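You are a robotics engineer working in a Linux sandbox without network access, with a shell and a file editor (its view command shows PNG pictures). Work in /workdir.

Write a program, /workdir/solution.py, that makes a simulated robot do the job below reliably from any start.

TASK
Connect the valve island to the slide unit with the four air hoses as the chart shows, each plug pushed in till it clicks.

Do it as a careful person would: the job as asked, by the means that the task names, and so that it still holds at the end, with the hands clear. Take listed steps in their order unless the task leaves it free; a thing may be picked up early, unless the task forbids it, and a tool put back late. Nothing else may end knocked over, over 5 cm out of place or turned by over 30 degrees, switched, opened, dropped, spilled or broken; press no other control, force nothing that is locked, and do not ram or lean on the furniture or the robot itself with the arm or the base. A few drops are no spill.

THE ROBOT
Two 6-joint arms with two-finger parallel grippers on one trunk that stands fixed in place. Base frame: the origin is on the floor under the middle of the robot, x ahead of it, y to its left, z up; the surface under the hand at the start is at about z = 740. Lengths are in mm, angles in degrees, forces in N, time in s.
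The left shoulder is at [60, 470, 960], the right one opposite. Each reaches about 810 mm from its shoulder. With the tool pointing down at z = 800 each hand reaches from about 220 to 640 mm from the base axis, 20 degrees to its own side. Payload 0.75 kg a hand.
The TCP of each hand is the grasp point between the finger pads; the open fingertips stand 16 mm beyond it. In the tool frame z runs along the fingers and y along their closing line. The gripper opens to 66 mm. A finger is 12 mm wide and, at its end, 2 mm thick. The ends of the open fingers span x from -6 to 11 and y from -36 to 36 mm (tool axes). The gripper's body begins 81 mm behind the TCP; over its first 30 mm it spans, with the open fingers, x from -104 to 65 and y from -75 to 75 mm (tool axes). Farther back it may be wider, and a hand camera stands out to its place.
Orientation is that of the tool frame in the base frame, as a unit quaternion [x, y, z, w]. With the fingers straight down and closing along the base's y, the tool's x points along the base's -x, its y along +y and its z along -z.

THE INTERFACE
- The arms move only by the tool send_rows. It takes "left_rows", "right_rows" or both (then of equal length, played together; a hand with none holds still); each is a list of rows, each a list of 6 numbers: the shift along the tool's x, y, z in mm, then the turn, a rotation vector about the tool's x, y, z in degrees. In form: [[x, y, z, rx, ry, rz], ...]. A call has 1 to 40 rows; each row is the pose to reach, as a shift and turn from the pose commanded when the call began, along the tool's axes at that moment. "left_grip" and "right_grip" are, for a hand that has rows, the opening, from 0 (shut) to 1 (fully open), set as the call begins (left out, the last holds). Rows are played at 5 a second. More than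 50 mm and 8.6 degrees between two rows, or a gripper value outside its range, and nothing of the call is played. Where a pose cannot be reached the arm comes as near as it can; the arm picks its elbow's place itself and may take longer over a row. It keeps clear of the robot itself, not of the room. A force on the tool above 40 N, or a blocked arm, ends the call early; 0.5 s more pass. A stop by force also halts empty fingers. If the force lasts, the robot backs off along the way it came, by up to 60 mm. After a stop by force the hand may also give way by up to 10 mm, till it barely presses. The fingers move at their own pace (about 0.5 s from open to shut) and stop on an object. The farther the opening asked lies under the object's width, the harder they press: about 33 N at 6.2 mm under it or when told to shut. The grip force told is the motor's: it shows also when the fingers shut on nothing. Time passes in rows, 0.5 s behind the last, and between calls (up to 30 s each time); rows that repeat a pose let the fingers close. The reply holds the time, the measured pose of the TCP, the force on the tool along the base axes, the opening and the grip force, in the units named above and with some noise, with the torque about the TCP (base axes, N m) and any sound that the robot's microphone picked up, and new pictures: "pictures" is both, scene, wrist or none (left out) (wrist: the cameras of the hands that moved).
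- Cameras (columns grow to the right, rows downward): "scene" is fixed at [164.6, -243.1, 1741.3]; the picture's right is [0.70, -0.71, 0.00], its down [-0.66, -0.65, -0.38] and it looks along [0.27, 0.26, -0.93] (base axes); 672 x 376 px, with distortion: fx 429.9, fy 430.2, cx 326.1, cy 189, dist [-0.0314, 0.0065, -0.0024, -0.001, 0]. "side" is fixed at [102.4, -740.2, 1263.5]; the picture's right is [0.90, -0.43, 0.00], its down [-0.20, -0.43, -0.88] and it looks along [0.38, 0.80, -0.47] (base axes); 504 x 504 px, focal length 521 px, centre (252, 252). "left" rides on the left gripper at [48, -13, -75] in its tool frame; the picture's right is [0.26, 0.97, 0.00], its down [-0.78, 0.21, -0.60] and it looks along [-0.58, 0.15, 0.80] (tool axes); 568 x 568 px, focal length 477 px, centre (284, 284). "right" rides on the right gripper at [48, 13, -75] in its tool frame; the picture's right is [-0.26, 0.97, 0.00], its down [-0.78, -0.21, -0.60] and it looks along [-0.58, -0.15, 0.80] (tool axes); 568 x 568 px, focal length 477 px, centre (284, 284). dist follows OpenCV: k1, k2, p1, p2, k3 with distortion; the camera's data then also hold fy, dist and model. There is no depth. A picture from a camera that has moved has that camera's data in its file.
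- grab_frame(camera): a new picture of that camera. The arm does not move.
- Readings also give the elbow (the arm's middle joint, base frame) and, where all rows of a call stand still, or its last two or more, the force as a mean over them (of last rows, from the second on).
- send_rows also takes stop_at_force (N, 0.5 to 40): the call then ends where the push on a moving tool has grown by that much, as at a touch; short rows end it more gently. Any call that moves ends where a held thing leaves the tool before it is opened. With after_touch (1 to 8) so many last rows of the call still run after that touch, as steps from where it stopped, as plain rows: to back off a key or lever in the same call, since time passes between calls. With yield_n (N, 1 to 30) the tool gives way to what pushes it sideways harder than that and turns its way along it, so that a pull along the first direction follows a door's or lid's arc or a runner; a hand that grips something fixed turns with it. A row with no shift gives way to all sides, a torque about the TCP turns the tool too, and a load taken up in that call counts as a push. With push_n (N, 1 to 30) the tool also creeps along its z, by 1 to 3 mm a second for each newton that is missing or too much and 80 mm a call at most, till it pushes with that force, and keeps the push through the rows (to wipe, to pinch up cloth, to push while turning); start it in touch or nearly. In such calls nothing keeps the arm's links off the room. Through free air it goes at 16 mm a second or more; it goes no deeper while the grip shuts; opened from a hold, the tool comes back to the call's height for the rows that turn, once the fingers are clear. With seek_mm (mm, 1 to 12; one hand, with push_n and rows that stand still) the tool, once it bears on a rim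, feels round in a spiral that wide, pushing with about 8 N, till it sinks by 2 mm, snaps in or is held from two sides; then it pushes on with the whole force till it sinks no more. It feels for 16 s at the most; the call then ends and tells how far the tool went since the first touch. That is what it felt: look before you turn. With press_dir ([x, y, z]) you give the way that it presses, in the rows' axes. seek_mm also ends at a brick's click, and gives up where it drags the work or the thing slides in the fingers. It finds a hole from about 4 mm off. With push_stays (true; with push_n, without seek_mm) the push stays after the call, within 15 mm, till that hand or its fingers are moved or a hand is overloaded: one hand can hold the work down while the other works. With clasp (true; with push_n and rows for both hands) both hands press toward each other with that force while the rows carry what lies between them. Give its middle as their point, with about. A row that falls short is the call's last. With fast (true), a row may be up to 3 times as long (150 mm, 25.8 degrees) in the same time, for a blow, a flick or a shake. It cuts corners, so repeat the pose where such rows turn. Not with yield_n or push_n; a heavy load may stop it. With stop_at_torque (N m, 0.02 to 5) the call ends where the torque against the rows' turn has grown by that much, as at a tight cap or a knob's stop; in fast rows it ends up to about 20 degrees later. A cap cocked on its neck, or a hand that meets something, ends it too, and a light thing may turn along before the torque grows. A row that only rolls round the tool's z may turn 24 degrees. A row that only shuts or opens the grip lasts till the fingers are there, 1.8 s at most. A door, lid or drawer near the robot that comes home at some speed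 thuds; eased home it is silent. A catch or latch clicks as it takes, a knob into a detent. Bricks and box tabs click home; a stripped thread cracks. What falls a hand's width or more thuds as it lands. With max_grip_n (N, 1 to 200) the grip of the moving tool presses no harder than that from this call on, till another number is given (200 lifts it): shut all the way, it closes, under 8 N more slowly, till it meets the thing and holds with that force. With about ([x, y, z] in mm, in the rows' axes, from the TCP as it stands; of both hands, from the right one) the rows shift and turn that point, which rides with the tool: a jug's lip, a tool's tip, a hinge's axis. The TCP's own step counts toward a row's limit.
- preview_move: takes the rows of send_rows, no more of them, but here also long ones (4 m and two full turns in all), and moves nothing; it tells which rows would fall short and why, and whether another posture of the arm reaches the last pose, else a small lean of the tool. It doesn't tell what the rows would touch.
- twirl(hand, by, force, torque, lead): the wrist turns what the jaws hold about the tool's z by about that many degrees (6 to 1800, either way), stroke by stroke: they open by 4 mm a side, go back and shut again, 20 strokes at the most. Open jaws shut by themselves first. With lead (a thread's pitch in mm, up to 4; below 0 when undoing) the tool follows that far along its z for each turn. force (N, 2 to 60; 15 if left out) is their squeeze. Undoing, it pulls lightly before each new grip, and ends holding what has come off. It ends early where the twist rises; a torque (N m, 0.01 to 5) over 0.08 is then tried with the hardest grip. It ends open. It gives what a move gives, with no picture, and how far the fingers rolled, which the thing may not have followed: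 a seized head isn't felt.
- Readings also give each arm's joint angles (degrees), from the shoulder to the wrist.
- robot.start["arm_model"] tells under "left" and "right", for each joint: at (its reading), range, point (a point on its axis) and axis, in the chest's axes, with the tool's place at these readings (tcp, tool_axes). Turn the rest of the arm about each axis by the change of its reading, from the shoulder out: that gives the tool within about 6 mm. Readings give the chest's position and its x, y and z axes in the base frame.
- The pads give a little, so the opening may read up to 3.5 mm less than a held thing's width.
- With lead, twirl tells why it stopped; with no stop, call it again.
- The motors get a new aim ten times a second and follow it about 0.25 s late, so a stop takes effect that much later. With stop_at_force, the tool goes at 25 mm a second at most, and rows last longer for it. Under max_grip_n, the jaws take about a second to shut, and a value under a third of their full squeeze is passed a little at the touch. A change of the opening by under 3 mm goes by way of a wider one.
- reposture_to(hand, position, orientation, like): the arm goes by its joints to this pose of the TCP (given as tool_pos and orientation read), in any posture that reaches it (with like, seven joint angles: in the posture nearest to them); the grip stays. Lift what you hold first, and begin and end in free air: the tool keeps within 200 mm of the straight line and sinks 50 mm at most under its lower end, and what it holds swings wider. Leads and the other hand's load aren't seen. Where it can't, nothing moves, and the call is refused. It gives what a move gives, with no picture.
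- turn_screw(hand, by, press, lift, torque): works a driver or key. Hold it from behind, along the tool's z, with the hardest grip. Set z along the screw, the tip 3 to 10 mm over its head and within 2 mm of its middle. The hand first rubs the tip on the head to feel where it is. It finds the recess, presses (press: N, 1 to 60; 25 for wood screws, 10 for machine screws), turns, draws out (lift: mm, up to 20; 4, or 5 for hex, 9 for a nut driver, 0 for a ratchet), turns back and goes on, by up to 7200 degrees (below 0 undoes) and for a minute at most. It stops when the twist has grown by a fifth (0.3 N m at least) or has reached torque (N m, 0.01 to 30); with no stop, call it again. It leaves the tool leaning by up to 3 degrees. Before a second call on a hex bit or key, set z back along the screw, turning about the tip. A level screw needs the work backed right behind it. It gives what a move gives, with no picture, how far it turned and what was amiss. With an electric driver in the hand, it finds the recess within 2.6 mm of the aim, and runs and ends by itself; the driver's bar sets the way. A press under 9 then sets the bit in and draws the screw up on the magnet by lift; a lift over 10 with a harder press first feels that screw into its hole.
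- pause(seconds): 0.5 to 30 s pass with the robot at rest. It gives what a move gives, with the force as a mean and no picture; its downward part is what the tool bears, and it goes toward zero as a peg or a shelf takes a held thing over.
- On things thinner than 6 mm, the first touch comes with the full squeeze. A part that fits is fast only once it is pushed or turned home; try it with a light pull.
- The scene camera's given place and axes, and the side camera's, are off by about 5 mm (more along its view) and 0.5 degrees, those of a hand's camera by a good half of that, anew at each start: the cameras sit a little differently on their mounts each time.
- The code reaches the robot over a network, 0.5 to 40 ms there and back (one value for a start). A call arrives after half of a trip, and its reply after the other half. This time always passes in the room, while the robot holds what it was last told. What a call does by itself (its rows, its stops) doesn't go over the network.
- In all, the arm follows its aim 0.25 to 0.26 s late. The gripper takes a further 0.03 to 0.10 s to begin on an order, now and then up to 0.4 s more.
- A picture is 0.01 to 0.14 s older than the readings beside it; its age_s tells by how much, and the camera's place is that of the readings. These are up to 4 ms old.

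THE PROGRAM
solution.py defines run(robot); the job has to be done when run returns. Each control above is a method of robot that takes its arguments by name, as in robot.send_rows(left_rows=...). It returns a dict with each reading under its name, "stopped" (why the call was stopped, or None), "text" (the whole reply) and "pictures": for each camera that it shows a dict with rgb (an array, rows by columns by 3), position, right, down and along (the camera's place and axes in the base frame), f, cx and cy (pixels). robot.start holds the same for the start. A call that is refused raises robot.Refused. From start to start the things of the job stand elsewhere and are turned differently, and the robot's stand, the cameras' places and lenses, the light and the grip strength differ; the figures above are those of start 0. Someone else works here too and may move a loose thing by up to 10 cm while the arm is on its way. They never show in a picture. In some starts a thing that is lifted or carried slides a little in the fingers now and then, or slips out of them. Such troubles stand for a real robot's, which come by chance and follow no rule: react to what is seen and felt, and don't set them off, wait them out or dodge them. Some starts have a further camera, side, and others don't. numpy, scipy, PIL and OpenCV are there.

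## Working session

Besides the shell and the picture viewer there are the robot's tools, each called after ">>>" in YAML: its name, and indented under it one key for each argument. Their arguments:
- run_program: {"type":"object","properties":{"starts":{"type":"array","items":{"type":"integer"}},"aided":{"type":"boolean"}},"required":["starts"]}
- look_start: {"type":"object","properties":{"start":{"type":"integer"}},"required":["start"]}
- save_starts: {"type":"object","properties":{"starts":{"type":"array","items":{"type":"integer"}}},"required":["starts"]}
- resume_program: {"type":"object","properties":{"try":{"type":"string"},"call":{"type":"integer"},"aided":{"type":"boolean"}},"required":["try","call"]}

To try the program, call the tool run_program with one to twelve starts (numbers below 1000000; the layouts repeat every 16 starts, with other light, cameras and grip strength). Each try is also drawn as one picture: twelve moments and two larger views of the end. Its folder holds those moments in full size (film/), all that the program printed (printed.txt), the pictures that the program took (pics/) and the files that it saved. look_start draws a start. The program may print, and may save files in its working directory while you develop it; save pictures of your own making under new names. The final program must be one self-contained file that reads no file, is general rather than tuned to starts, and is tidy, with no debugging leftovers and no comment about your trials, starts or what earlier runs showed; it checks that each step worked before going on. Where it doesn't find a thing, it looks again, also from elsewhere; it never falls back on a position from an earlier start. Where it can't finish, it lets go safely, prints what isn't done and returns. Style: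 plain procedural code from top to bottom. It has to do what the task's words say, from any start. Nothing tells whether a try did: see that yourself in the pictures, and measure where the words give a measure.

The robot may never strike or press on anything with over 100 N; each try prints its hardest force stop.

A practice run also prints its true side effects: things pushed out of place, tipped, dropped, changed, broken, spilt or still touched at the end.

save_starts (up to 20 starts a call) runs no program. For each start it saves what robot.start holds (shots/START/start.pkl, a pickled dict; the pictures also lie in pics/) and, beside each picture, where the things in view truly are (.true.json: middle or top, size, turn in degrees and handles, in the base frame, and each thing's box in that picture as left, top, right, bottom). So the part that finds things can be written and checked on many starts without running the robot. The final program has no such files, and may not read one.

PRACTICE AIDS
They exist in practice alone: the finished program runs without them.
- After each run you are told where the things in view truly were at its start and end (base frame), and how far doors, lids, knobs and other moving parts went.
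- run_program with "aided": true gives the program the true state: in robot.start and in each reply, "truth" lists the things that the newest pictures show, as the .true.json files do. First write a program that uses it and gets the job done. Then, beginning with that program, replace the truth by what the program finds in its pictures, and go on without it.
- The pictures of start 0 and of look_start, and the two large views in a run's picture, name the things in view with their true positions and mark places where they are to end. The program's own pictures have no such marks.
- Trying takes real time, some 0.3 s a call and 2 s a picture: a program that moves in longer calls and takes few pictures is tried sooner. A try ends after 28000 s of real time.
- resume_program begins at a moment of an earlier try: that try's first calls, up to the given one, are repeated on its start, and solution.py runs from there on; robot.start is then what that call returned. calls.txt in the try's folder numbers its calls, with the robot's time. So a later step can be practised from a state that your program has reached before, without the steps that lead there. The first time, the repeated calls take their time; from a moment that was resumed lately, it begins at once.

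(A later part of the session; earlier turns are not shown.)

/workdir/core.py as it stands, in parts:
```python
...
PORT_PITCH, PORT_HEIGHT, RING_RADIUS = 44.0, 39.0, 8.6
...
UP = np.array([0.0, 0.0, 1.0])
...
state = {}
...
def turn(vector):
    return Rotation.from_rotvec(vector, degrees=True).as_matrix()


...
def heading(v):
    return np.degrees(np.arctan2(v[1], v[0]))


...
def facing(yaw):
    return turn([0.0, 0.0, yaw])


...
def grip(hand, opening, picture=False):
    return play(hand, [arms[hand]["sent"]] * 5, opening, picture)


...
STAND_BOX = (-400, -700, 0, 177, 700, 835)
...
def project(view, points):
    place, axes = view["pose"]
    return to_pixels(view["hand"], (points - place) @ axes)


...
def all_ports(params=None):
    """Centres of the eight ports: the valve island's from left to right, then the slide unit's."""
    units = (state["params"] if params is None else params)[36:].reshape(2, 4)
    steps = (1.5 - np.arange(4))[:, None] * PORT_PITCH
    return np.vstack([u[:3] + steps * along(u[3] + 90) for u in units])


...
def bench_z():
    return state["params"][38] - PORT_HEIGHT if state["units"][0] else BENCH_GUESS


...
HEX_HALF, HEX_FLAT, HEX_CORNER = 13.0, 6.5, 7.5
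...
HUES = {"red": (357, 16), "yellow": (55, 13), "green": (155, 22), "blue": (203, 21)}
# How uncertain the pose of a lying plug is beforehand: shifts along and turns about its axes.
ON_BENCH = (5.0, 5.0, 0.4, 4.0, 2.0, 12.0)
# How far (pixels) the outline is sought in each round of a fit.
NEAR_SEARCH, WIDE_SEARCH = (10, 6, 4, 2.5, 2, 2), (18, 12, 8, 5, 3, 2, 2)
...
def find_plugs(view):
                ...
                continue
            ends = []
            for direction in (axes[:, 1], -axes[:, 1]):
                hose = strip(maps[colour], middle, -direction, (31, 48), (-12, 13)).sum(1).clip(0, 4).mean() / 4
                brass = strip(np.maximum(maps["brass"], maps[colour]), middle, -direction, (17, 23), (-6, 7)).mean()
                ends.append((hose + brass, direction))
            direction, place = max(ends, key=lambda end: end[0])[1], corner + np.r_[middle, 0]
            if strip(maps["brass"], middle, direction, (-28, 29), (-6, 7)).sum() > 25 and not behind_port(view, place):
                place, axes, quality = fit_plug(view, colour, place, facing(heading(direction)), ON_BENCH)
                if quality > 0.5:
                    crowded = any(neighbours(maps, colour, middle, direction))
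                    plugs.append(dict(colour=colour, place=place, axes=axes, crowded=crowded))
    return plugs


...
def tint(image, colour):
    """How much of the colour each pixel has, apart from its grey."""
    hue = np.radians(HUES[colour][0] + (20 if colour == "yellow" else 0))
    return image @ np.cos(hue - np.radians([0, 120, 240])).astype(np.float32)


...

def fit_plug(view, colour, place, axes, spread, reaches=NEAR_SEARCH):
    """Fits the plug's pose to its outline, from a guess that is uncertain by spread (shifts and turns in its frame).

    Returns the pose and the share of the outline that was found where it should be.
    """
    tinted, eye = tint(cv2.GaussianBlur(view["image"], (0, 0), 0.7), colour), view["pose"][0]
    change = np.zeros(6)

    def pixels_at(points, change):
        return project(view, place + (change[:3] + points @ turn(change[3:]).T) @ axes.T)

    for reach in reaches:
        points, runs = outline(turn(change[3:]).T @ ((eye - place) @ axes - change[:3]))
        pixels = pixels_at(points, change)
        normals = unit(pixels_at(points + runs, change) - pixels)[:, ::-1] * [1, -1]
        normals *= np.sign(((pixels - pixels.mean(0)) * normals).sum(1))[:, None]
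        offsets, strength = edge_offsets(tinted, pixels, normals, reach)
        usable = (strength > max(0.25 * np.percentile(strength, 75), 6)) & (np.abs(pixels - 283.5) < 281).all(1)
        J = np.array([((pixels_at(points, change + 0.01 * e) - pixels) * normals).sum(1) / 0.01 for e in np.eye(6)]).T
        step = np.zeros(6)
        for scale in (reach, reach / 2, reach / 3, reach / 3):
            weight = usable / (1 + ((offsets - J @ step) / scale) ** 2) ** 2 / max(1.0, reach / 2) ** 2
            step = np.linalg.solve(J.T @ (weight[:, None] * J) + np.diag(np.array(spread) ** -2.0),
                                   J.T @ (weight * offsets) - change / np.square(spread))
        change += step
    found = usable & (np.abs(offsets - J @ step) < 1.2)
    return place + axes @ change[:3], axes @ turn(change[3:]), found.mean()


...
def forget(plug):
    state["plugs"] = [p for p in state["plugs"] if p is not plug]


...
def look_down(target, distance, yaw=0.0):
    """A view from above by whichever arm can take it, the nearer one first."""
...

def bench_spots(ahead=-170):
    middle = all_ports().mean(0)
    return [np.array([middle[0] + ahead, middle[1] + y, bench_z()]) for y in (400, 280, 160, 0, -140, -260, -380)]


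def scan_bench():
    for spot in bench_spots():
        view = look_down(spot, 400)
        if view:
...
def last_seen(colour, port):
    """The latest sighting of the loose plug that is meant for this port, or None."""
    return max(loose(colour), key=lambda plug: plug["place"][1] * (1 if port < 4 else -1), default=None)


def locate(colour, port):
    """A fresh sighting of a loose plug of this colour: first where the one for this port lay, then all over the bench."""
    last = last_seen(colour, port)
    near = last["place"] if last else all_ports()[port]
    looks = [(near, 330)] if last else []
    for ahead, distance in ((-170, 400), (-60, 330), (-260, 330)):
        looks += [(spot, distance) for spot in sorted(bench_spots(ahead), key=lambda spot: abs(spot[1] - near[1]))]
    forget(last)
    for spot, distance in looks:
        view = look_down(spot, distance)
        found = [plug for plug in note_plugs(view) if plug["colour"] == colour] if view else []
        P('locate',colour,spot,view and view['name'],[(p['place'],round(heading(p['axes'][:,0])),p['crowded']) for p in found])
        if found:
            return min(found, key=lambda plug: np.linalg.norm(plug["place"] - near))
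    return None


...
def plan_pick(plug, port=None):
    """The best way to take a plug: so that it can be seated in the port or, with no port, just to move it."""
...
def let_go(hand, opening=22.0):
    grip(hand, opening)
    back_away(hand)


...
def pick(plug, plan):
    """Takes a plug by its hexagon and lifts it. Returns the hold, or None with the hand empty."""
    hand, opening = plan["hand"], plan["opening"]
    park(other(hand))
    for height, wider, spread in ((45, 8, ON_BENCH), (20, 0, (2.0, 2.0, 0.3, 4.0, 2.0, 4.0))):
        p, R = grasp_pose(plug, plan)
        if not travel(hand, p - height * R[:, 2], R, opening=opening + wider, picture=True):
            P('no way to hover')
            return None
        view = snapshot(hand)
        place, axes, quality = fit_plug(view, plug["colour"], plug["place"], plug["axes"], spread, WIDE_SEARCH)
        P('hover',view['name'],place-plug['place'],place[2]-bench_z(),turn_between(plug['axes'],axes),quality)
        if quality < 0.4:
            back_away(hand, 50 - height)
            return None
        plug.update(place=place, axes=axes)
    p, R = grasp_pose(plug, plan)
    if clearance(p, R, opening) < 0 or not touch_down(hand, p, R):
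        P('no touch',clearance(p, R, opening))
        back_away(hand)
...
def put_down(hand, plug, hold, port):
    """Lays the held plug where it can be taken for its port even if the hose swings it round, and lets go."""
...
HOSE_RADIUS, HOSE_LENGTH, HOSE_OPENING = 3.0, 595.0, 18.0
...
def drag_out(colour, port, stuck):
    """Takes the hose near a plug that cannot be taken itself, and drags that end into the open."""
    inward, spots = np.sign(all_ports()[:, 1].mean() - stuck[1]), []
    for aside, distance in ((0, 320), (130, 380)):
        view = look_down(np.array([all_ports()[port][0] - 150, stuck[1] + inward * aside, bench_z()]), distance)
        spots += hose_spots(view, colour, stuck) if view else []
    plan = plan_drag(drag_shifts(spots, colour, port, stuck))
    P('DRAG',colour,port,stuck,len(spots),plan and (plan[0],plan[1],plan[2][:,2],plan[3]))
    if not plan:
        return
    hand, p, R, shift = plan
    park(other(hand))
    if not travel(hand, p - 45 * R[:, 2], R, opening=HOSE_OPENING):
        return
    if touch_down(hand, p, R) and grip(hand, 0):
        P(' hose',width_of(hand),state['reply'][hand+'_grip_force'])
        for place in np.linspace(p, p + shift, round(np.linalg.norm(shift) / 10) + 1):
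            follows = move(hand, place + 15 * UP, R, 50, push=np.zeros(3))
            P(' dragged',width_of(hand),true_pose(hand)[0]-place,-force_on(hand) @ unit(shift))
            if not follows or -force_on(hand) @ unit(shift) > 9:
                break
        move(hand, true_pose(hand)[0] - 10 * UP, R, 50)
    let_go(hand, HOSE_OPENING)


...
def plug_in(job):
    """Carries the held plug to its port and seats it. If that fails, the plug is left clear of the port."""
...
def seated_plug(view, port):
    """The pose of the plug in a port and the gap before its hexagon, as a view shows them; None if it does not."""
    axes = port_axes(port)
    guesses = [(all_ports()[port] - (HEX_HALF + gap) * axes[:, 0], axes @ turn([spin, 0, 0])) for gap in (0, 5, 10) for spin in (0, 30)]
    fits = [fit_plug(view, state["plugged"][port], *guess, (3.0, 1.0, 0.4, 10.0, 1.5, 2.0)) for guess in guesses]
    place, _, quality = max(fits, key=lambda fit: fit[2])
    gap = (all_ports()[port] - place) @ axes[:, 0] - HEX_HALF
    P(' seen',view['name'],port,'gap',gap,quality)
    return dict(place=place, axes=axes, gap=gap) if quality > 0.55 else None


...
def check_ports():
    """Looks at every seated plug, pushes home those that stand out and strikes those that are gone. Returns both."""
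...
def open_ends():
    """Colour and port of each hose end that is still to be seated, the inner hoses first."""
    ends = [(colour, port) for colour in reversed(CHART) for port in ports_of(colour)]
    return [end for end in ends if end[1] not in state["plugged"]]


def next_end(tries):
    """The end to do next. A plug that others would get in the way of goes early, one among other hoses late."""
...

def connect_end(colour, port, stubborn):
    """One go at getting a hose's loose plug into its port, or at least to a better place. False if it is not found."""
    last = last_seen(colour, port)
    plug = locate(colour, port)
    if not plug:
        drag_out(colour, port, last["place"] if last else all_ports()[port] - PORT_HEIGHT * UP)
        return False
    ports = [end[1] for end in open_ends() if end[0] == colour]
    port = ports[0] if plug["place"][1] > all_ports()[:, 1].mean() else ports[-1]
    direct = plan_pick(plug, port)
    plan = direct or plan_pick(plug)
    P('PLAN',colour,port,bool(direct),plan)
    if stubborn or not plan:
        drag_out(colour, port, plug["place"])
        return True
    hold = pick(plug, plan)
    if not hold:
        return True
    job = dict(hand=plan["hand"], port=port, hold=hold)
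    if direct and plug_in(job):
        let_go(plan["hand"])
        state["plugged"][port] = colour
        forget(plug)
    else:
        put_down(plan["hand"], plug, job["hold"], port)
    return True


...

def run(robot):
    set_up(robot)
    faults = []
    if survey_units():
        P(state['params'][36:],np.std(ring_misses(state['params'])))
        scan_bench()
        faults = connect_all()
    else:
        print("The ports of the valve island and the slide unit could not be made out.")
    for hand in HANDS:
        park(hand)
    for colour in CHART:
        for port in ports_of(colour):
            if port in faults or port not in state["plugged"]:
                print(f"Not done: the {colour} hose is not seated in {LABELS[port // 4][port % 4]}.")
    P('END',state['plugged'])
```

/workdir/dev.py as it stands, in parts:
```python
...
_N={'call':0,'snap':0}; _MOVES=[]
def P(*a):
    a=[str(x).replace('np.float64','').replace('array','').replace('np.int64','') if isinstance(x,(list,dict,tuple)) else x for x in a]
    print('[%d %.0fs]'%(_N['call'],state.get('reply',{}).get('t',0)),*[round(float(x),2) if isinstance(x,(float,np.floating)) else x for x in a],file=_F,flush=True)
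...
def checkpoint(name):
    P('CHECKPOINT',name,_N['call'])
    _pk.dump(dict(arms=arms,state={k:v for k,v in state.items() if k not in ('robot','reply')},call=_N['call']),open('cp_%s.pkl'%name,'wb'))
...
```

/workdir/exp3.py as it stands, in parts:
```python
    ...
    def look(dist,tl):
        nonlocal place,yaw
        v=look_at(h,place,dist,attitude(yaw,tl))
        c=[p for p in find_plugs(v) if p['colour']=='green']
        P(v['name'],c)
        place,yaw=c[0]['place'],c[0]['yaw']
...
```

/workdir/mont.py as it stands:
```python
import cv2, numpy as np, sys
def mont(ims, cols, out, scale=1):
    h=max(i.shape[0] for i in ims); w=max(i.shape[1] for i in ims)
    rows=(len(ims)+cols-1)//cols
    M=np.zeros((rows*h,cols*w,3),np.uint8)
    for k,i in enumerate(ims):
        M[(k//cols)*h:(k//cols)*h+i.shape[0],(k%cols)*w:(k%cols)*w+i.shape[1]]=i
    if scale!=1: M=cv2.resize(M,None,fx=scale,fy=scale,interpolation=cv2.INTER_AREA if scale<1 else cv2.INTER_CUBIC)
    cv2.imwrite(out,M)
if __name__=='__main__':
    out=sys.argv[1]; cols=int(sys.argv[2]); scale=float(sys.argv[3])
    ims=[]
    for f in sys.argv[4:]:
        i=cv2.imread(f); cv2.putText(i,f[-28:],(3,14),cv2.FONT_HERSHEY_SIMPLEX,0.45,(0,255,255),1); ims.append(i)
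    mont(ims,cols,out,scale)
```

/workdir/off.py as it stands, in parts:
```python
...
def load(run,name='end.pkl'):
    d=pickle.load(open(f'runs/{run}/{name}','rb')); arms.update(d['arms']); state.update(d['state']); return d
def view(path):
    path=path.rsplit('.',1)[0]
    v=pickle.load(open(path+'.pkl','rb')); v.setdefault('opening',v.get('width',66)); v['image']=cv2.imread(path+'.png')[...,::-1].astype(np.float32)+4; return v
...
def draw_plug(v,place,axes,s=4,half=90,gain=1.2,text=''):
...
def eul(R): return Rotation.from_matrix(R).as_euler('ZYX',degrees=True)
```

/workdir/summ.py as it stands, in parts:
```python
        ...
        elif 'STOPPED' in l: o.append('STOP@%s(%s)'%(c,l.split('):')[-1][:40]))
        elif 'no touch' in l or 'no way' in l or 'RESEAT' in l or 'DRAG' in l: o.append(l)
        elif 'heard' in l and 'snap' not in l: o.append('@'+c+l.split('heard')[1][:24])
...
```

View /workdir/v/a.png

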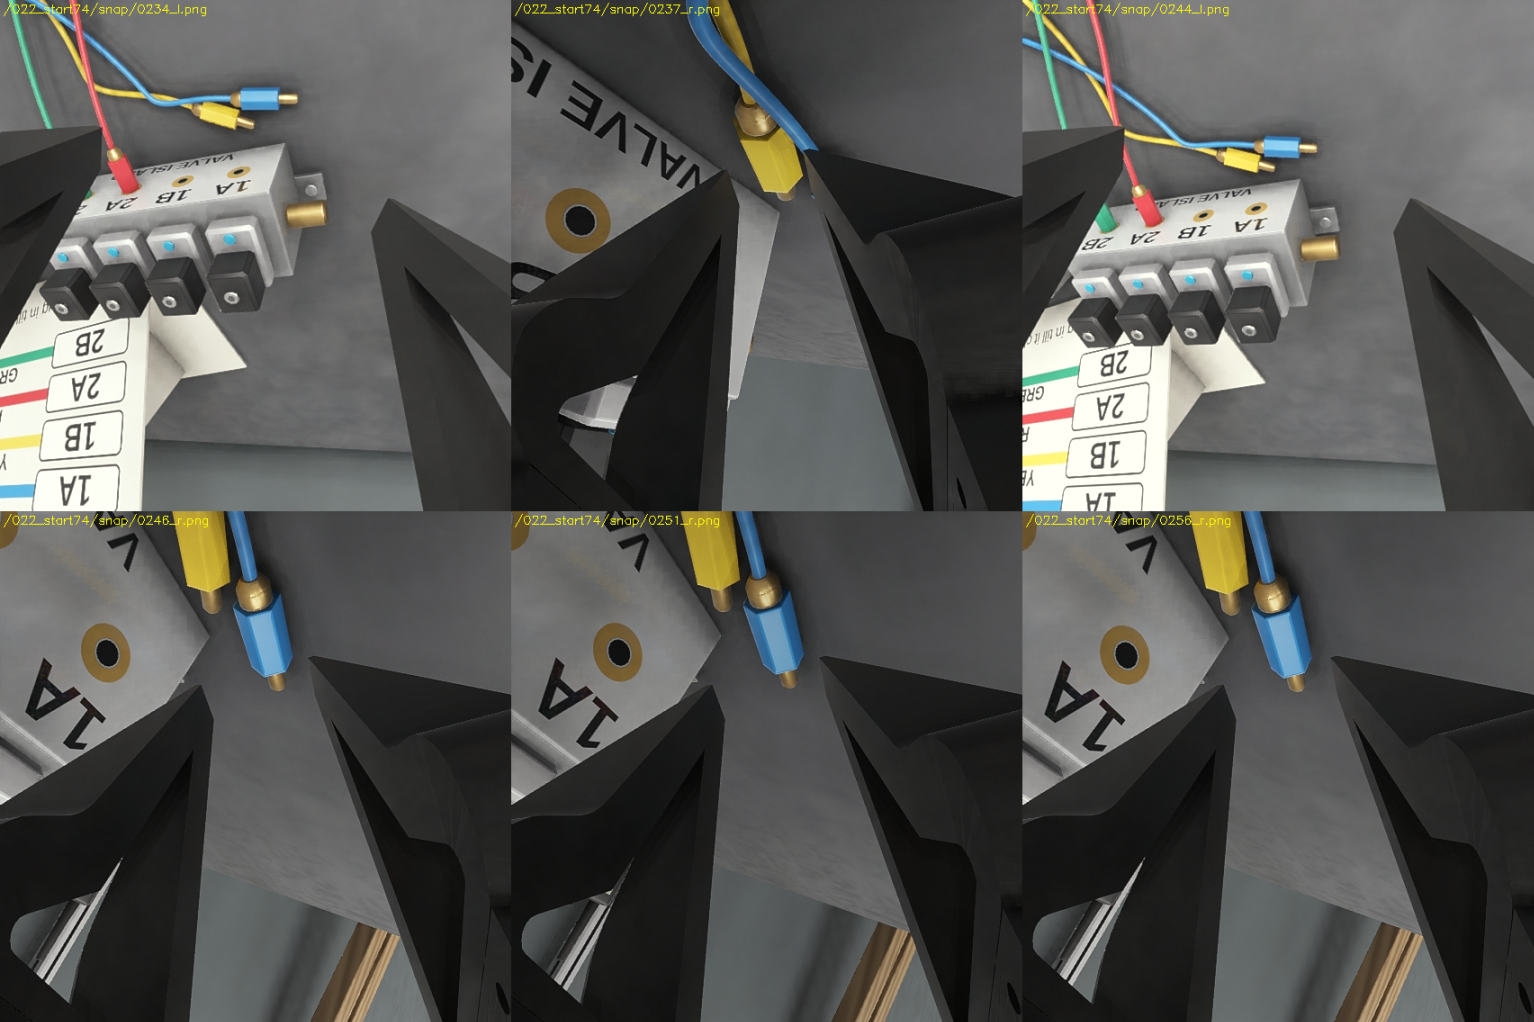

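```bash
cd /workdir && cat src/*.py > core.py && cat > t28.py <<'E'
from off import *
import inspect
src=inspect.getsource(core.fit_plug).replace("    return place + axes @","    view['debug']=(pixels,normals,offsets,usable,found)\n    return place + axes @")
exec(src,core.__dict__); 
load('022_start74','cp_blue0_247.pkl'); ims=[]
for n in ('0246_r','0256_r','0257_r'):
    v=view('runs/022_start74/snap/'+n); pl=last_seen('blue',0)
    p,a,q=core.fit_plug(v,'blue',pl['place'],pl['axes'],ON_BENCH,WIDE_SEARCH); print(q,eul(a))
    ims.append(draw_plug(v,p,a,text='%.2f'%q,s=3))
    t=tint(v['image'],'blue'); c=project(v,p).astype(int); print(t[c[1],c[0]-40:c[0]+40:2].astype(int))
mont(ims,3,'v/a.png')
E
python3 t28.py; cat runs/01[89]_*/out.txt | grep hover | grep -v "no way" | awk '{print $NF}' | sort -n | head -20 | tr '\n' ' '
```

```text
0.48717948717948717 [79.02  0.29 -5.24]
[  0   0   0   0   1   0   1   4  37  81  91  92  93  99 113  96  73  70  70  71  70  72  72  72  73  73  80 105 109  96  93  91  87  82  52   8   0   0   1   1]
0.425 [77.43 -0.1  -5.32]
[  0   0   0   0   0   4  41  81  88  89  90 101 110  85  69  68  68  68  68  69  69  70  70  72  83 108 106  93  90  90  86  82  49   7   0   0   0   0   1   1]
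0.47368421052631576 [81.47 -0.03 -1.14]
[  1   0   0   1  20  64  82  84  87  89 104 105  78  61  62  64  63  65  63  63  64  64  64  66  66  78 103 105  91  87  87  85  85  85  79  42   8   8   2   0]
0.67 0.69 0.71 0.76 0.76 0.82 0.82 0.84 0.84 0.87 0.87 0.87 0.89 0.89 0.89 0.89 0.89 0.89 0.89 0.9 
```

View /workdir/v/a.png

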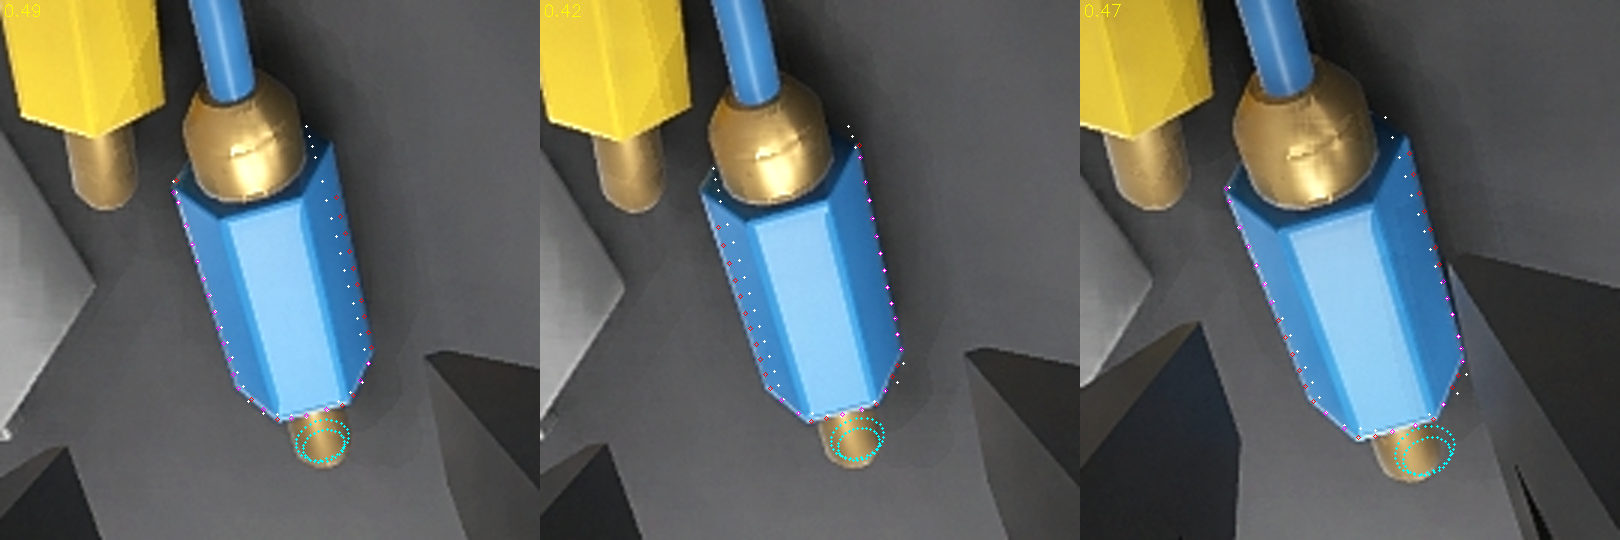

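```bash
cd /workdir && grep -E "locate|PLAN|SEATED|put down" runs/019_start77/out.txt | cut -c1-130 | sed -n 1,45p
```

```text
[34 128s] locate red [ 482.77 -373.78  747.65] 0034_r [(([ 483.35, -373.58,  747.63]), -90, (1.0))]
[34 128s] PLAN red 4 False {'hand': 'right', 'tilt': 20, 'twist': 180, 'roll': 25, 'opening': 18.0, 'merit': 1.19}
[43 149s] put down [ 419.41 -310.29  747.64] -90.49 1
[48 163s] locate red [ 418.84 -311.81  747.64] 0048_r [(([ 416.95, -311.97,  747.62]), -94, (1.0))]
[48 163s] PLAN red 4 True {'hand': 'right', 'tilt': 30, 'twist': 0, 'roll': 0, 'opening': 21.0, 'merit': (5.263297155019351)}
[70 213s] SEATED 4 right attempt 0 met [-0.03  0.09]
[73 220s] locate green [ 440.78 -378.59  747.62] 0073_r [(([ 440.88, -378.61,  747.61]), -88, (1.0))]
[73 220s] PLAN green 5 True {'hand': 'right', 'tilt': 25, 'twist': 0, 'roll': 0, 'opening': 21.0, 'merit': (4.992486517021947)}
[95 269s] SEATED 5 right attempt 0 met [0.53 0.32]
[99 279s] locate green [415.91 210.46 747.62] 0099_l [(([414.95, 239.41, 747.61]), 95, (0.97))]
[99 279s] PLAN green 3 True {'hand': 'left', 'tilt': 35, 'twist': 0, 'roll': 0, 'opening': 21.0, 'merit': (3.9914702943385993)}
[121 328s] SEATED 3 left attempt 0 met [ 0.31 -0.77]
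[124 337s] locate red [472.27 276.5  747.62] 0124_l [(([472.67, 276.83, 747.62]), 109, (1.0))]
[124 337s] PLAN red 2 True {'hand': 'left', 'tilt': 30, 'twist': 0, 'roll': 0, 'opening': 21.0, 'merit': (4.7403971783010945)}
[147 389s] SEATED 2 left attempt 0 met [ 0.22 -0.29]
[150 396s] locate yellow [319.15 233.   747.62] 0150_l [(([318.46, 233.19, 747.62]), 97, (1.0))]
[150 396s] PLAN yellow 1 True {'hand': 'left', 'tilt': 30, 'twist': 0, 'roll': 0, 'opening': 21.0, 'merit': (5.2)}
[174 449s] SEATED 1 left attempt 0 met [-1.22  1.51]
[178 461s] locate yellow [ 359.41 -288.94  741.14] 0178_r []
[179 463s] locate yellow [ 359.41 -408.94  741.14] 0179_r []
[181 470s] locate yellow [ 359.41 -148.94  741.14] 0181_l []
[183 477s] locate yellow [ 359.41 -528.94  741.14] 0183_r []
[185 483s] locate yellow [359.41  11.06 741.14] 0185_l []
[186 486s] locate yellow [359.41 131.06 741.14] 0186_l []
[187 488s] locate yellow [359.41 251.06 741.14] 0187_l []
[189 495s] locate yellow [ 469.41 -288.94  741.14] 0189_r []
[190 498s] locate yellow [ 469.41 -408.94  741.14] 0190_r []
[192 506s] locate yellow [ 469.41 -148.94  741.14] 0192_l []
[194 513s] locate yellow [ 469.41 -528.94  741.14] 0194_r []
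[196 520s] locate yellow [469.41  11.06 741.14] 0196_l []
[197 523s] locate yellow [469.41 131.06 741.14] 0197_l []
[198 525s] locate yellow [469.41 251.06 741.14] 0198_l []
[200 532s] locate yellow [ 269.41 -288.94  741.14] 0200_r [(([ 222.7 , -399.13,  747.61]), -134, (1.0))]
[200 532s] PLAN yellow 6 True {'hand': 'right', 'tilt': 25, 'twist': 0, 'roll': -10, 'opening': 21.0, 'merit': (4.133639052360957)
[222 583s] SEATED 6 right attempt 0 met [ 0.1  -0.35]
[226 594s] locate blue [359.75  53.36 747.61] 0226_l [(([359.51,  52.9 , 747.61]), 72, (1.0))]
[226 594s] PLAN blue 0 True {'hand': 'left', 'tilt': 20, 'twist': 0, 'roll': 0, 'opening': 21.0, 'merit': (5.015987596310295)}
[250 645s] SEATED 0 left attempt 0 met [-0.21 -0.57]
[254 656s] locate blue [ 416.28 -514.09  747.65] 0254_r [(([ 393.68, -450.96,  747.6 ]), -74, (1.0))]
[254 656s] PLAN blue 7 True {'hand': 'right', 'tilt': 20, 'twist': 0, 'roll': 0, 'opening': 21.0, 'merit': (4.68710249733518)}
[276 707s] SEATED 7 right attempt 0 met [ 0.12 -0.51]
```

```bash
cd /workdir && python3 - <<'E'
def sub(f,a,b):
    s=open('/workdir/src/'+f).read(); assert s.count(a)==1,(f,a,s.count(a)); open('/workdir/src/'+f,'w').write(s.replace(a,b))
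sub('f_scan.py','''def bench_spots(ahead=-170):
    middle = all_ports().mean(0)
    return [np.array([middle[0] + ahead, middle[1] + y, bench_z()]) for y in (400, 280, 160, 0, -140, -260, -380)]


def scan_bench():
    for spot in bench_spots():
''','''def bench_spots(share):
    """A row of places across the bench, this share of the way from the robot's stand to the units."""
    middle = all_ports().mean(0)
    x = STAND_BOX[3] + share * (middle[0] - STAND_BOX[3])
    return [np.array([x, middle[1] + y, bench_z()]) for y in (400, 280, 160, 0, -140, -260, -380)]


def scan_bench():
    for spot in bench_spots(0.5):
''')
sub('f_scan.py','''    looks = [(near, 330)] if last else []
    for ahead, distance in ((-170, 400), (-60, 330), (-260, 330)):
        looks += [(spot, distance) for spot in sorted(bench_spots(ahead), key=lambda spot: abs(spot[1] - near[1]))]
    forget(last)
    for spot, distance in looks:
''','''    looks = [(spot, distance) for share, distance in ((0.5, 400), (0.25, 330), (0.83, 330))
             for spot in bench_spots(share)]
    looks.sort(key=lambda look: abs(look[0][1] - near[1]))
    forget(last)
    for spot, distance in ([(near, 330)] if last else []) + looks:
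''')
sub('g_tug.py','''    inward, spots = np.sign(all_ports()[:, 1].mean() - stuck[1]), []
    for aside, distance in ((0, 320), (130, 380)):
        view = look_down(np.array([all_ports()[port][0] - 150, stuck[1] + inward * aside, bench_z()]), distance)
''','''    middle, spots = all_ports().mean(0), []
    for inward, distance in ((0, 320), (130 * np.sign(middle[1] - stuck[1]), 380)):
        view = look_down(np.array([(stuck[0] + middle[0]) / 2 - 120, stuck[1] + inward, bench_z()]), distance)
''')
sub('g_tug.py','and grip(hand, 0):','and grip(hand, HOSE_RADIUS):')
sub('e_plug.py','ON_BENCH = (5.0, 5.0, 0.4, 4.0, 2.0, 12.0)','ON_BENCH = (5.0, 5.0, 0.4, 8.0, 2.0, 12.0)')
sub('g_pick.py','''        place, axes, quality = fit_plug(view, plug["colour"], plug["place"], plug["axes"], spread, WIDE_SEARCH)
''','''        guesses = [(plug["place"], facing(heading(plug["axes"][:, 0])) @ turn([spin, 0, 0])) for spin in (0, 30)]
        place, axes, quality = best_fit(view, plug["colour"], guesses, spread, WIDE_SEARCH)
''')
sub('g_pick.py','(2.0, 2.0, 0.3, 4.0, 2.0, 4.0)','(2.0, 2.0, 0.3, 8.0, 2.0, 4.0)')
sub('h_seat.py','''    guesses = [(all_ports()[port] - (HEX_HALF + gap) * axes[:, 0], axes @ turn([spin, 0, 0])) for gap in (0, 5, 10) for spin in (0, 30)]
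    fits = [fit_plug(view, state["plugged"][port], *guess, (3.0, 1.0, 0.4, 10.0, 1.5, 2.0)) for guess in guesses]
    place, _, quality = max(fits, key=lambda fit: fit[2])
''','''    guesses = [(all_ports()[port] - (HEX_HALF + gap) * axes[:, 0], axes @ turn([spin, 0, 0]))
               for gap in (0, 5, 10) for spin in (0, 30)]
    place, _, quality = best_fit(view, state["plugged"][port], guesses, IN_PORT, NEAR_SEARCH)
''')
sub('e_plug.py','''# How uncertain the pose of a lying plug is beforehand: shifts along and turns about its axes.
ON_BENCH = (5.0, 5.0, 0.4, 8.0, 2.0, 12.0)
''','''# How uncertain a plug's pose is beforehand: shifts along and turns about its axes.
ON_BENCH = (5.0, 5.0, 0.4, 8.0, 2.0, 12.0)
SEEN_CLOSE = (2.0, 2.0, 0.3, 8.0, 2.0, 4.0)
IN_PORT = (3.0, 1.0, 0.4, 10.0, 1.5, 2.0)
''')
sub('g_pick.py','(2.0, 2.0, 0.3, 8.0, 2.0, 4.0)','SEEN_CLOSE')
sub('e_plug.py','''                place, axes, quality = fit_plug(view, colour, place, facing(heading(direction)), ON_BENCH)
''','''                place, axes, quality = fit_plug(view, colour, place, facing(heading(direction)), ON_BENCH, NEAR_SEARCH)
''')
sub('e_plug.py','spread, reaches=NEAR_SEARCH):','spread, reaches):')
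s=open('/workdir/src/e_plug.py').read()
s+='''

def best_fit(view, colour, guesses, spread, reaches):
    return max((fit_plug(view, colour, *guess, spread, reaches) for guess in guesses), key=lambda fit: fit[2])
'''
open('/workdir/src/e_plug.py','w').write(s)
s=open('/workdir/src/i_run.py').read()
a=s.index('def connect_end'); b=s.index('def run(')
s=s[:a]+'''def connect_end(colour, port, awkward):
    """One go at seating a hose's loose plug, or at least at moving it to a better place. Tells how that went."""
    last = last_seen(colour, port)
    plug = locate(colour, port)
    if not plug:
        drag_out(colour, port, last["place"] if last else all_ports()[port] - PORT_HEIGHT * UP)
        return "not found"
    ports = [end[1] for end in open_ends() if end[0] == colour]
    port = ports[0] if plug["place"][1] > all_ports()[:, 1].mean() else ports[-1]
    direct = plan_pick(plug, port)
    plan = direct or plan_pick(plug)
    P('PLAN',colour,port,bool(direct),plan)
    if awkward or not plan:
        drag_out(colour, port, plug["place"])
        return "moved"
    hold = pick(plug, plan)
    if not hold:
        return "missed"
    job = dict(hand=plan["hand"], port=port, hold=hold)
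    if not (direct and plug_in(job)):
        put_down(plan["hand"], plug, job["hold"], port)
        return "moved"
    let_go(plan["hand"])
    state["plugged"][port] = colour
    forget(plug)
    return "seated"


def connect_all():
    """Seats every end, and returns the ports whose plugs the last check found amiss."""
    tries, misses = np.zeros(8, int), np.zeros(8, int)
    for _ in range(4):
        while any(tries[port] < 15 for _, port in open_ends()):
            colour, port = next_end(tries)
            checkpoint('%s%d_%d'%(colour,port,_N['call']))
            outcome = connect_end(colour, port, awkward=misses[port] >= 2)
            tries[port] += 5 if outcome == "not found" else 1
            misses[port] = misses[port] + 1 if outcome == "missed" else 0
        faults = check_ports()
        if not faults:
            break
    return faults


'''+s[b:]
open('/workdir/src/i_run.py','w').write(s)
E
./build.sh full.py; python3 -m pyflakes core.py 2>/dev/null | head; sed -i "s/elif 'no touch' in l or 'no way' in l or 'RESEAT' in l or 'DRAG' in l: o.append(l)/elif 'DRAG' in l: o.append('DRAG'+('none' if l.endswith('None') else ''))\n        elif 'no touch' in l or 'no way' in l or 'RESEAT' in l: o.append(l)/" summ.py
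```

```text
(no output)
```

>>> run_program:
  starts: [90,91,80,81,82,83,84,85]

```text
start 90: the program ran to its end; ended at 710 s after 280 calls; force stops 0; side effects: none; picture: runs/023_start90/film.png
truly, at the start (base frame, mm): blue air hose middle [431.0, -146.0, 743.0]; blue plug middle [358.0, 142.0, 746.0], turned -139.0 degrees; blue plug middle [508.0, -434.0, 746.0], turned -175.0 degrees; yellow air hose middle [379.0, -80.0, 743.0]; yellow plug middle [418.0, 213.0, 746.0], turned 179.0 degrees; yellow plug middle [348.0, -375.0, 746.0], turned 174.0 degrees; red air hose middle [423.0, -228.0, 744.0]; red plug middle [383.0, 67.0, 747.0], turned -85.0 degrees; red plug middle [465.0, -522.0, 746.0], turned 180.0 degrees; green air hose middle [300.0, -192.0, 743.0]; green plug middle [294.0, 105.0, 746.0], turned 177.0 degrees; green plug middle [306.0, -490.0, 746.0], turned 177.0 degrees; hose chart middle [741.0, -303.0, 873.0], turned -77.0 degrees
truly, at the end (base frame, mm): blue air hose middle [398.0, -199.0, 757.0]; blue plug middle [517.0, 1.0, 780.0], turned -90.0 degrees; blue plug middle [517.0, -401.0, 779.0], turned -92.0 degrees; yellow air hose middle [380.0, -195.0, 755.0]; yellow plug middle [517.0, -43.0, 780.0], turned -88.0 degrees; yellow plug middle [517.0, -357.0, 780.0], turned -91.0 degrees; red air hose middle [374.0, -206.0, 758.0]; red plug middle [517.0, -87.0, 780.0], turned -89.0 degrees; red plug middle [517.0, -269.0, 780.0], turned -91.0 degrees; green air hose middle [366.0, -222.0, 757.0]; green plug middle [517.0, -131.0, 780.0], turned -89.0 degrees; green plug middle [517.0, -313.0, 780.0], turned -92.0 degrees

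start 91: the program ran to its end; ended at 887 s after 342 calls; force stops 0; side effects: none; picture: runs/023_start91/film.png
truly, at the start (base frame, mm): blue air hose middle [520.0, -189.0, 743.0]; blue plug middle [506.0, 108.0, 746.0], turned -177.0 degrees; blue plug middle [536.0, -485.0, 746.0], turned -174.0 degrees; yellow air hose middle [369.0, -80.0, 743.0]; yellow plug middle [419.0, 213.0, 746.0], turned 167.0 degrees; yellow plug middle [321.0, -373.0, 746.0], turned 167.0 degrees; red air hose middle [500.0, -30.0, 743.0]; red plug middle [475.0, 265.0, 746.0], turned -178.0 degrees; red plug middle [550.0, -322.0, 746.0], turned -176.0 degrees; green air hose middle [441.0, -240.0, 743.0]; green plug middle [452.0, 57.0, 746.0], turned 174.0 degrees; green plug middle [430.0, -537.0, 746.0], turned 174.0 degrees
truly, at the end (base frame, mm): blue air hose middle [451.0, -163.0, 755.0]; blue plug middle [567.0, 51.0, 780.0], turned -89.0 degrees; blue plug middle [567.0, -351.0, 780.0], turned -90.0 degrees; yellow air hose middle [430.0, -152.0, 757.0]; yellow plug middle [567.0, 7.0, 780.0], turned -91.0 degrees; yellow plug middle [567.0, -307.0, 780.0], turned -121.0 degrees; red air hose middle [510.0, -78.0, 757.0]; red plug middle [567.0, -37.0, 780.0], turned -90.0 degrees; red plug middle [567.0, -219.0, 780.0], turned 122.0 degrees; green air hose middle [417.0, -171.0, 755.0]; green plug middle [567.0, -81.0, 780.0], turned -11.0 degrees; green plug middle [567.0, -263.0, 780.0], turned 120.0 degrees

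start 80: the program ran to its end; ended at 626 s after 253 calls; force stops 0; side effects: none; picture: runs/023_start80/film.png
truly, at the start (base frame, mm): blue air hose middle [425.0, 57.0, 743.0]; blue plug middle [388.0, 349.0, 746.0], turned -172.0 degrees; blue plug middle [489.0, -231.0, 746.0], turned -153.0 degrees; yellow air hose middle [276.0, -18.0, 743.0]; yellow plug middle [282.0, 279.0, 746.0], turned 175.0 degrees; yellow plug middle [271.0, -316.0, 746.0], turned 175.0 degrees; red air hose middle [487.0, 20.0, 743.0]; red plug middle [532.0, 314.0, 746.0], turned 166.0 degrees; red plug middle [428.0, -271.0, 746.0], turned 171.0 degrees; green air hose middle [327.0, -20.0, 743.0]; green plug middle [326.0, 278.0, 746.0], turned 176.0 degrees; green plug middle [328.0, -317.0, 746.0], turned 177.0 degrees
truly, at the end (base frame, mm): blue air hose middle [410.0, -61.0, 755.0]; blue plug middle [517.0, 151.0, 780.0], turned 15.0 degrees; blue plug middle [517.0, -251.0, 780.0], turned 91.0 degrees; yellow air hose middle [379.0, -47.0, 757.0]; yellow plug middle [517.0, 107.0, 779.0], turned -63.0 degrees; yellow plug middle [517.0, -207.0, 780.0], turned -92.0 degrees; red air hose middle [455.0, 1.0, 753.0]; red plug middle [517.0, 63.0, 780.0], turned -79.0 degrees; red plug middle [517.0, -119.0, 780.0], turned 108.0 degrees; green air hose middle [368.0, -67.0, 754.0]; green plug middle [517.0, 19.0, 780.0], turned -88.0 degrees; green plug middle [517.0, -163.0, 780.0], turned 137.0 degrees

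start 81: the program ran to its end; ended at 595 s after 233 calls; force stops 0; side effects: none; picture: runs/023_start81/film.png
truly, at the start (base frame, mm): blue air hose middle [425.0, 15.0, 743.0]; blue plug middle [399.0, 308.0, 746.0], turned 180.0 degrees; blue plug middle [478.0, -275.0, 746.0], turned -172.0 degrees; yellow air hose middle [281.0, -116.0, 743.0]; yellow plug middle [269.0, 181.0, 746.0], turned 178.0 degrees; yellow plug middle [294.0, -413.0, 746.0], turned 179.0 degrees; red air hose middle [362.0, -7.0, 743.0]; red plug middle [316.0, 287.0, 746.0], turned -172.0 degrees; red plug middle [407.0, -301.0, 746.0], turned -149.0 degrees; green air hose middle [408.0, -161.0, 743.0]; green plug middle [457.0, 132.0, 746.0], turned 174.0 degrees; green plug middle [358.0, -454.0, 746.0], turned 170.0 degrees
truly, at the end (base frame, mm): blue air hose middle [416.0, -85.0, 752.0]; blue plug middle [517.0, 101.0, 779.0], turned -43.0 degrees; blue plug middle [517.0, -301.0, 780.0], turned 92.0 degrees; yellow air hose middle [379.0, -96.0, 757.0]; yellow plug middle [517.0, 57.0, 779.0], turned -87.0 degrees; yellow plug middle [517.0, -257.0, 780.0], turned -109.0 degrees; red air hose middle [367.0, -82.0, 755.0]; red plug middle [517.0, 13.0, 780.0], turned -88.0 degrees; red plug middle [517.0, -169.0, 780.0], turned 97.0 degrees; green air hose middle [452.0, -146.0, 754.0]; green plug middle [517.0, -31.0, 780.0], turned -79.0 degrees; green plug middle [517.0, -213.0, 780.0], turned -123.0 degrees

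start 82: the program ran to its end; ended at 643 s after 244 calls; force stops 0; side effects: none; picture: runs/023_start82/film.png
truly, at the start (base frame, mm): blue air hose middle [429.0, -75.0, 743.0]; blue plug middle [486.0, 217.0, 746.0], turned 159.0 degrees; blue plug middle [373.0, -367.0, 746.0], turned 160.0 degrees; yellow air hose middle [290.0, -91.0, 743.0]; yellow plug middle [317.0, 206.0, 746.0], turned 171.0 degrees; yellow plug middle [264.0, -387.0, 746.0], turned 171.0 degrees; red air hose middle [419.0, -218.0, 743.0]; red plug middle [501.0, 66.0, 746.0], turned 149.0 degrees; red plug middle [372.0, -511.0, 746.0], turned 168.0 degrees; green air hose middle [347.0, -216.0, 743.0]; green plug middle [387.0, 79.0, 746.0], turned 168.0 degrees; green plug middle [308.0, -511.0, 746.0], turned 169.0 degrees
truly, at the end (base frame, mm): blue air hose middle [400.0, -194.0, 755.0]; blue plug middle [517.0, 1.0, 780.0], turned -91.0 degrees; blue plug middle [517.0, -401.0, 780.0], turned -91.0 degrees; yellow air hose middle [379.0, -197.0, 760.0]; yellow plug middle [517.0, -43.0, 780.0], turned -89.0 degrees; yellow plug middle [517.0, -357.0, 780.0], turned -90.0 degrees; red air hose middle [368.0, -187.0, 756.0]; red plug middle [517.0, -87.0, 780.0], turned 89.0 degrees; red plug middle [517.0, -269.0, 780.0], turned -105.0 degrees; green air hose middle [367.0, -217.0, 755.0]; green plug middle [517.0, -131.0, 780.0], turned -61.0 degrees; green plug middle [517.0, -313.0, 780.0], turned 97.0 degrees

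start 83: the program ran to its end; ended at 651 s after 263 calls; force stops 0; side effects: none; picture: runs/023_start83/film.png
truly, at the start (base frame, mm): blue air hose middle [454.0, -71.0, 744.0]; blue plug middle [434.0, 225.0, 746.0], turned -176.0 degrees; blue plug middle [460.0, -367.0, 747.0], turned -91.0 degrees; yellow air hose middle [318.0, -180.0, 743.0]; yellow plug middle [277.0, 115.0, 746.0], turned -176.0 degrees; yellow plug middle [361.0, -474.0, 746.0], turned -176.0 degrees; red air hose middle [452.0, -188.0, 743.0]; red plug middle [432.0, 107.0, 746.0], turned -130.0 degrees; red plug middle [476.0, -483.0, 746.0], turned -179.0 degrees; green air hose middle [335.0, -48.0, 743.0]; green plug middle [279.0, 244.0, 746.0], turned -173.0 degrees; green plug middle [392.0, -340.0, 746.0], turned -173.0 degrees; hose chart middle [778.0, -223.0, 873.0], turned -70.0 degrees
truly, at the end (base frame, mm): blue air hose middle [399.0, -150.0, 755.0]; blue plug middle [517.0, 51.0, 780.0], turned -71.0 degrees; blue plug middle [517.0, -351.0, 780.0], turned 157.0 degrees; yellow air hose middle [379.0, -149.0, 758.0]; yellow plug middle [517.0, 7.0, 780.0], turned -89.0 degrees; yellow plug middle [517.0, -307.0, 780.0], turned -102.0 degrees; red air hose middle [402.0, -189.0, 755.0]; red plug middle [517.0, -37.0, 780.0], turned 90.0 degrees; red plug middle [517.0, -219.0, 780.0], turned -98.0 degrees; green air hose middle [368.0, -172.0, 755.0]; green plug middle [517.0, -81.0, 780.0], turned -88.0 degrees; green plug middle [517.0, -263.0, 780.0], turned -169.0 degrees

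start 84: the program ran to its end; ended at 744 s after 297 calls; force stops 0; side effects: none; picture: runs/023_start84/film.png
truly, at the start (base frame, mm): blue air hose middle [516.0, -81.0, 743.0]; blue plug middle [483.0, 215.0, 746.0], turned -171.0 degrees; blue plug middle [548.0, -377.0, 746.0], turned -176.0 degrees; yellow air hose middle [337.0, -27.0, 743.0]; yellow plug middle [320.0, 270.0, 746.0], turned 179.0 degrees; yellow plug middle [354.0, -324.0, 746.0], turned 180.0 degrees; red air hose middle [543.0, -182.0, 743.0]; red plug middle [509.0, 113.0, 747.0], turned -82.0 degrees; red plug middle [582.0, -477.0, 746.0], turned -178.0 degrees; green air hose middle [488.0, -44.0, 743.0]; green plug middle [546.0, 245.0, 746.0], turned 170.0 degrees; green plug middle [452.0, -336.0, 746.0], turned 172.0 degrees
truly, at the end (base frame, mm): blue air hose middle [462.0, -129.0, 756.0]; blue plug middle [567.0, 51.0, 780.0], turned -89.0 degrees; blue plug middle [567.0, -351.0, 780.0], turned -92.0 degrees; yellow air hose middle [430.0, -146.0, 757.0]; yellow plug middle [567.0, 7.0, 780.0], turned -89.0 degrees; yellow plug middle [567.0, -307.0, 780.0], turned -134.0 degrees; red air hose middle [502.0, -170.0, 753.0]; red plug middle [567.0, -37.0, 779.0], turned 88.0 degrees; red plug middle [567.0, -219.0, 780.0], turned -107.0 degrees; green air hose middle [420.0, -153.0, 753.0]; green plug middle [567.0, -81.0, 780.0], turned -48.0 degrees; green plug middle [567.0, -263.0, 780.0], turned -149.0 degrees

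start 85: the program ran to its end; ended at 604 s after 240 calls; force stops 0; side effects: none; picture: runs/023_start85/film.png
truly, at the start (base frame, mm): blue air hose middle [417.0, -69.0, 744.0]; blue plug middle [459.0, 223.0, 746.0], turned 175.0 degrees; blue plug middle [378.0, -361.0, 747.0], turned -105.0 degrees; yellow air hose middle [310.0, -30.0, 743.0]; yellow plug middle [344.0, 266.0, 746.0], turned 169.0 degrees; yellow plug middle [276.0, -325.0, 746.0], turned 170.0 degrees; red air hose middle [410.0, -151.0, 743.0]; red plug middle [438.0, 140.0, 747.0], turned -86.0 degrees; red plug middle [375.0, -443.0, 746.0], turned 169.0 degrees; green air hose middle [350.0, -136.0, 743.0]; green plug middle [390.0, 159.0, 746.0], turned 168.0 degrees; green plug middle [310.0, -431.0, 746.0], turned 169.0 degrees
truly, at the end (base frame, mm): blue air hose middle [401.0, -108.0, 758.0]; blue plug middle [517.0, 101.0, 780.0], turned -45.0 degrees; blue plug middle [517.0, -301.0, 780.0], turned -102.0 degrees; yellow air hose middle [389.0, -114.0, 757.0]; yellow plug middle [517.0, 57.0, 780.0], turned -45.0 degrees; yellow plug middle [517.0, -257.0, 780.0], turned -149.0 degrees; red air hose middle [384.0, -125.0, 755.0]; red plug middle [517.0, 13.0, 780.0], turned 89.0 degrees; red plug middle [517.0, -169.0, 780.0], turned -137.0 degrees; green air hose middle [368.0, -128.0, 756.0]; green plug middle [517.0, -31.0, 780.0], turned -90.0 degrees; green plug middle [517.0, -213.0, 780.0], turned 134.0 degrees
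```

```bash
cd /workdir && python3 summ.py 023
```

```text
023_start80  |@88 g3 l t25 r0 OK1 |@144 r2 l t25 r0 OK1 |[252 622s] CHECK {} {} |END@253 8
023_start81  |[232 591s] CHECK {} {} |END@233 8
023_start82  |[243 640s] CHECK {} {} |END@244 8
023_start83  |@220 b0 l t25 r0 OK2 |[262 648s] CHECK {} {} |END@263 8
023_start84  |@58 r2 l t-10 r0 RELOC PUT |@71 r2 r t25 r-10 OK1 |@103 b7 r t20 r30 tw RELOC PUT |@118 g3 l t20 r0 RELOC PUT |@212 y1 l t30 r0 OK1 |[296 740s] CHECK {} {} |END@297 8
023_start85  |[239 601s] CHECK {} {} |END@240 8
023_start90  |@143 y1 l t30 r0 OK2 |@207 b7 r t30 r30 tw RELOC PUT |@221 b7 r t25 r0 OK1 |[279 706s] CHECK {} {} |END@280 8
023_start91  |@34 r4 r t30 r25 RELOC PUT |@199 b0 l t40 r-40 tw RELOC [207 534s] no touch 5.66 |@209 b0 l t40 r-40 tw RELOC [217 562s] no touch 5.29 |@219 b0 l t40 r-40 tw RELOC DRAG |@234 b0 l t40 r-40 tw RELOC [242 634s] no touch 6.5 |@244 b0 l t40 r-40 tw RELOC W0.0 |@287 b0 l t30 r-35 RELOC DRAG |@302 b0 l t30 r-35 RELOC PUT |[341 883s] CHECK {} {} |END@342 8
```

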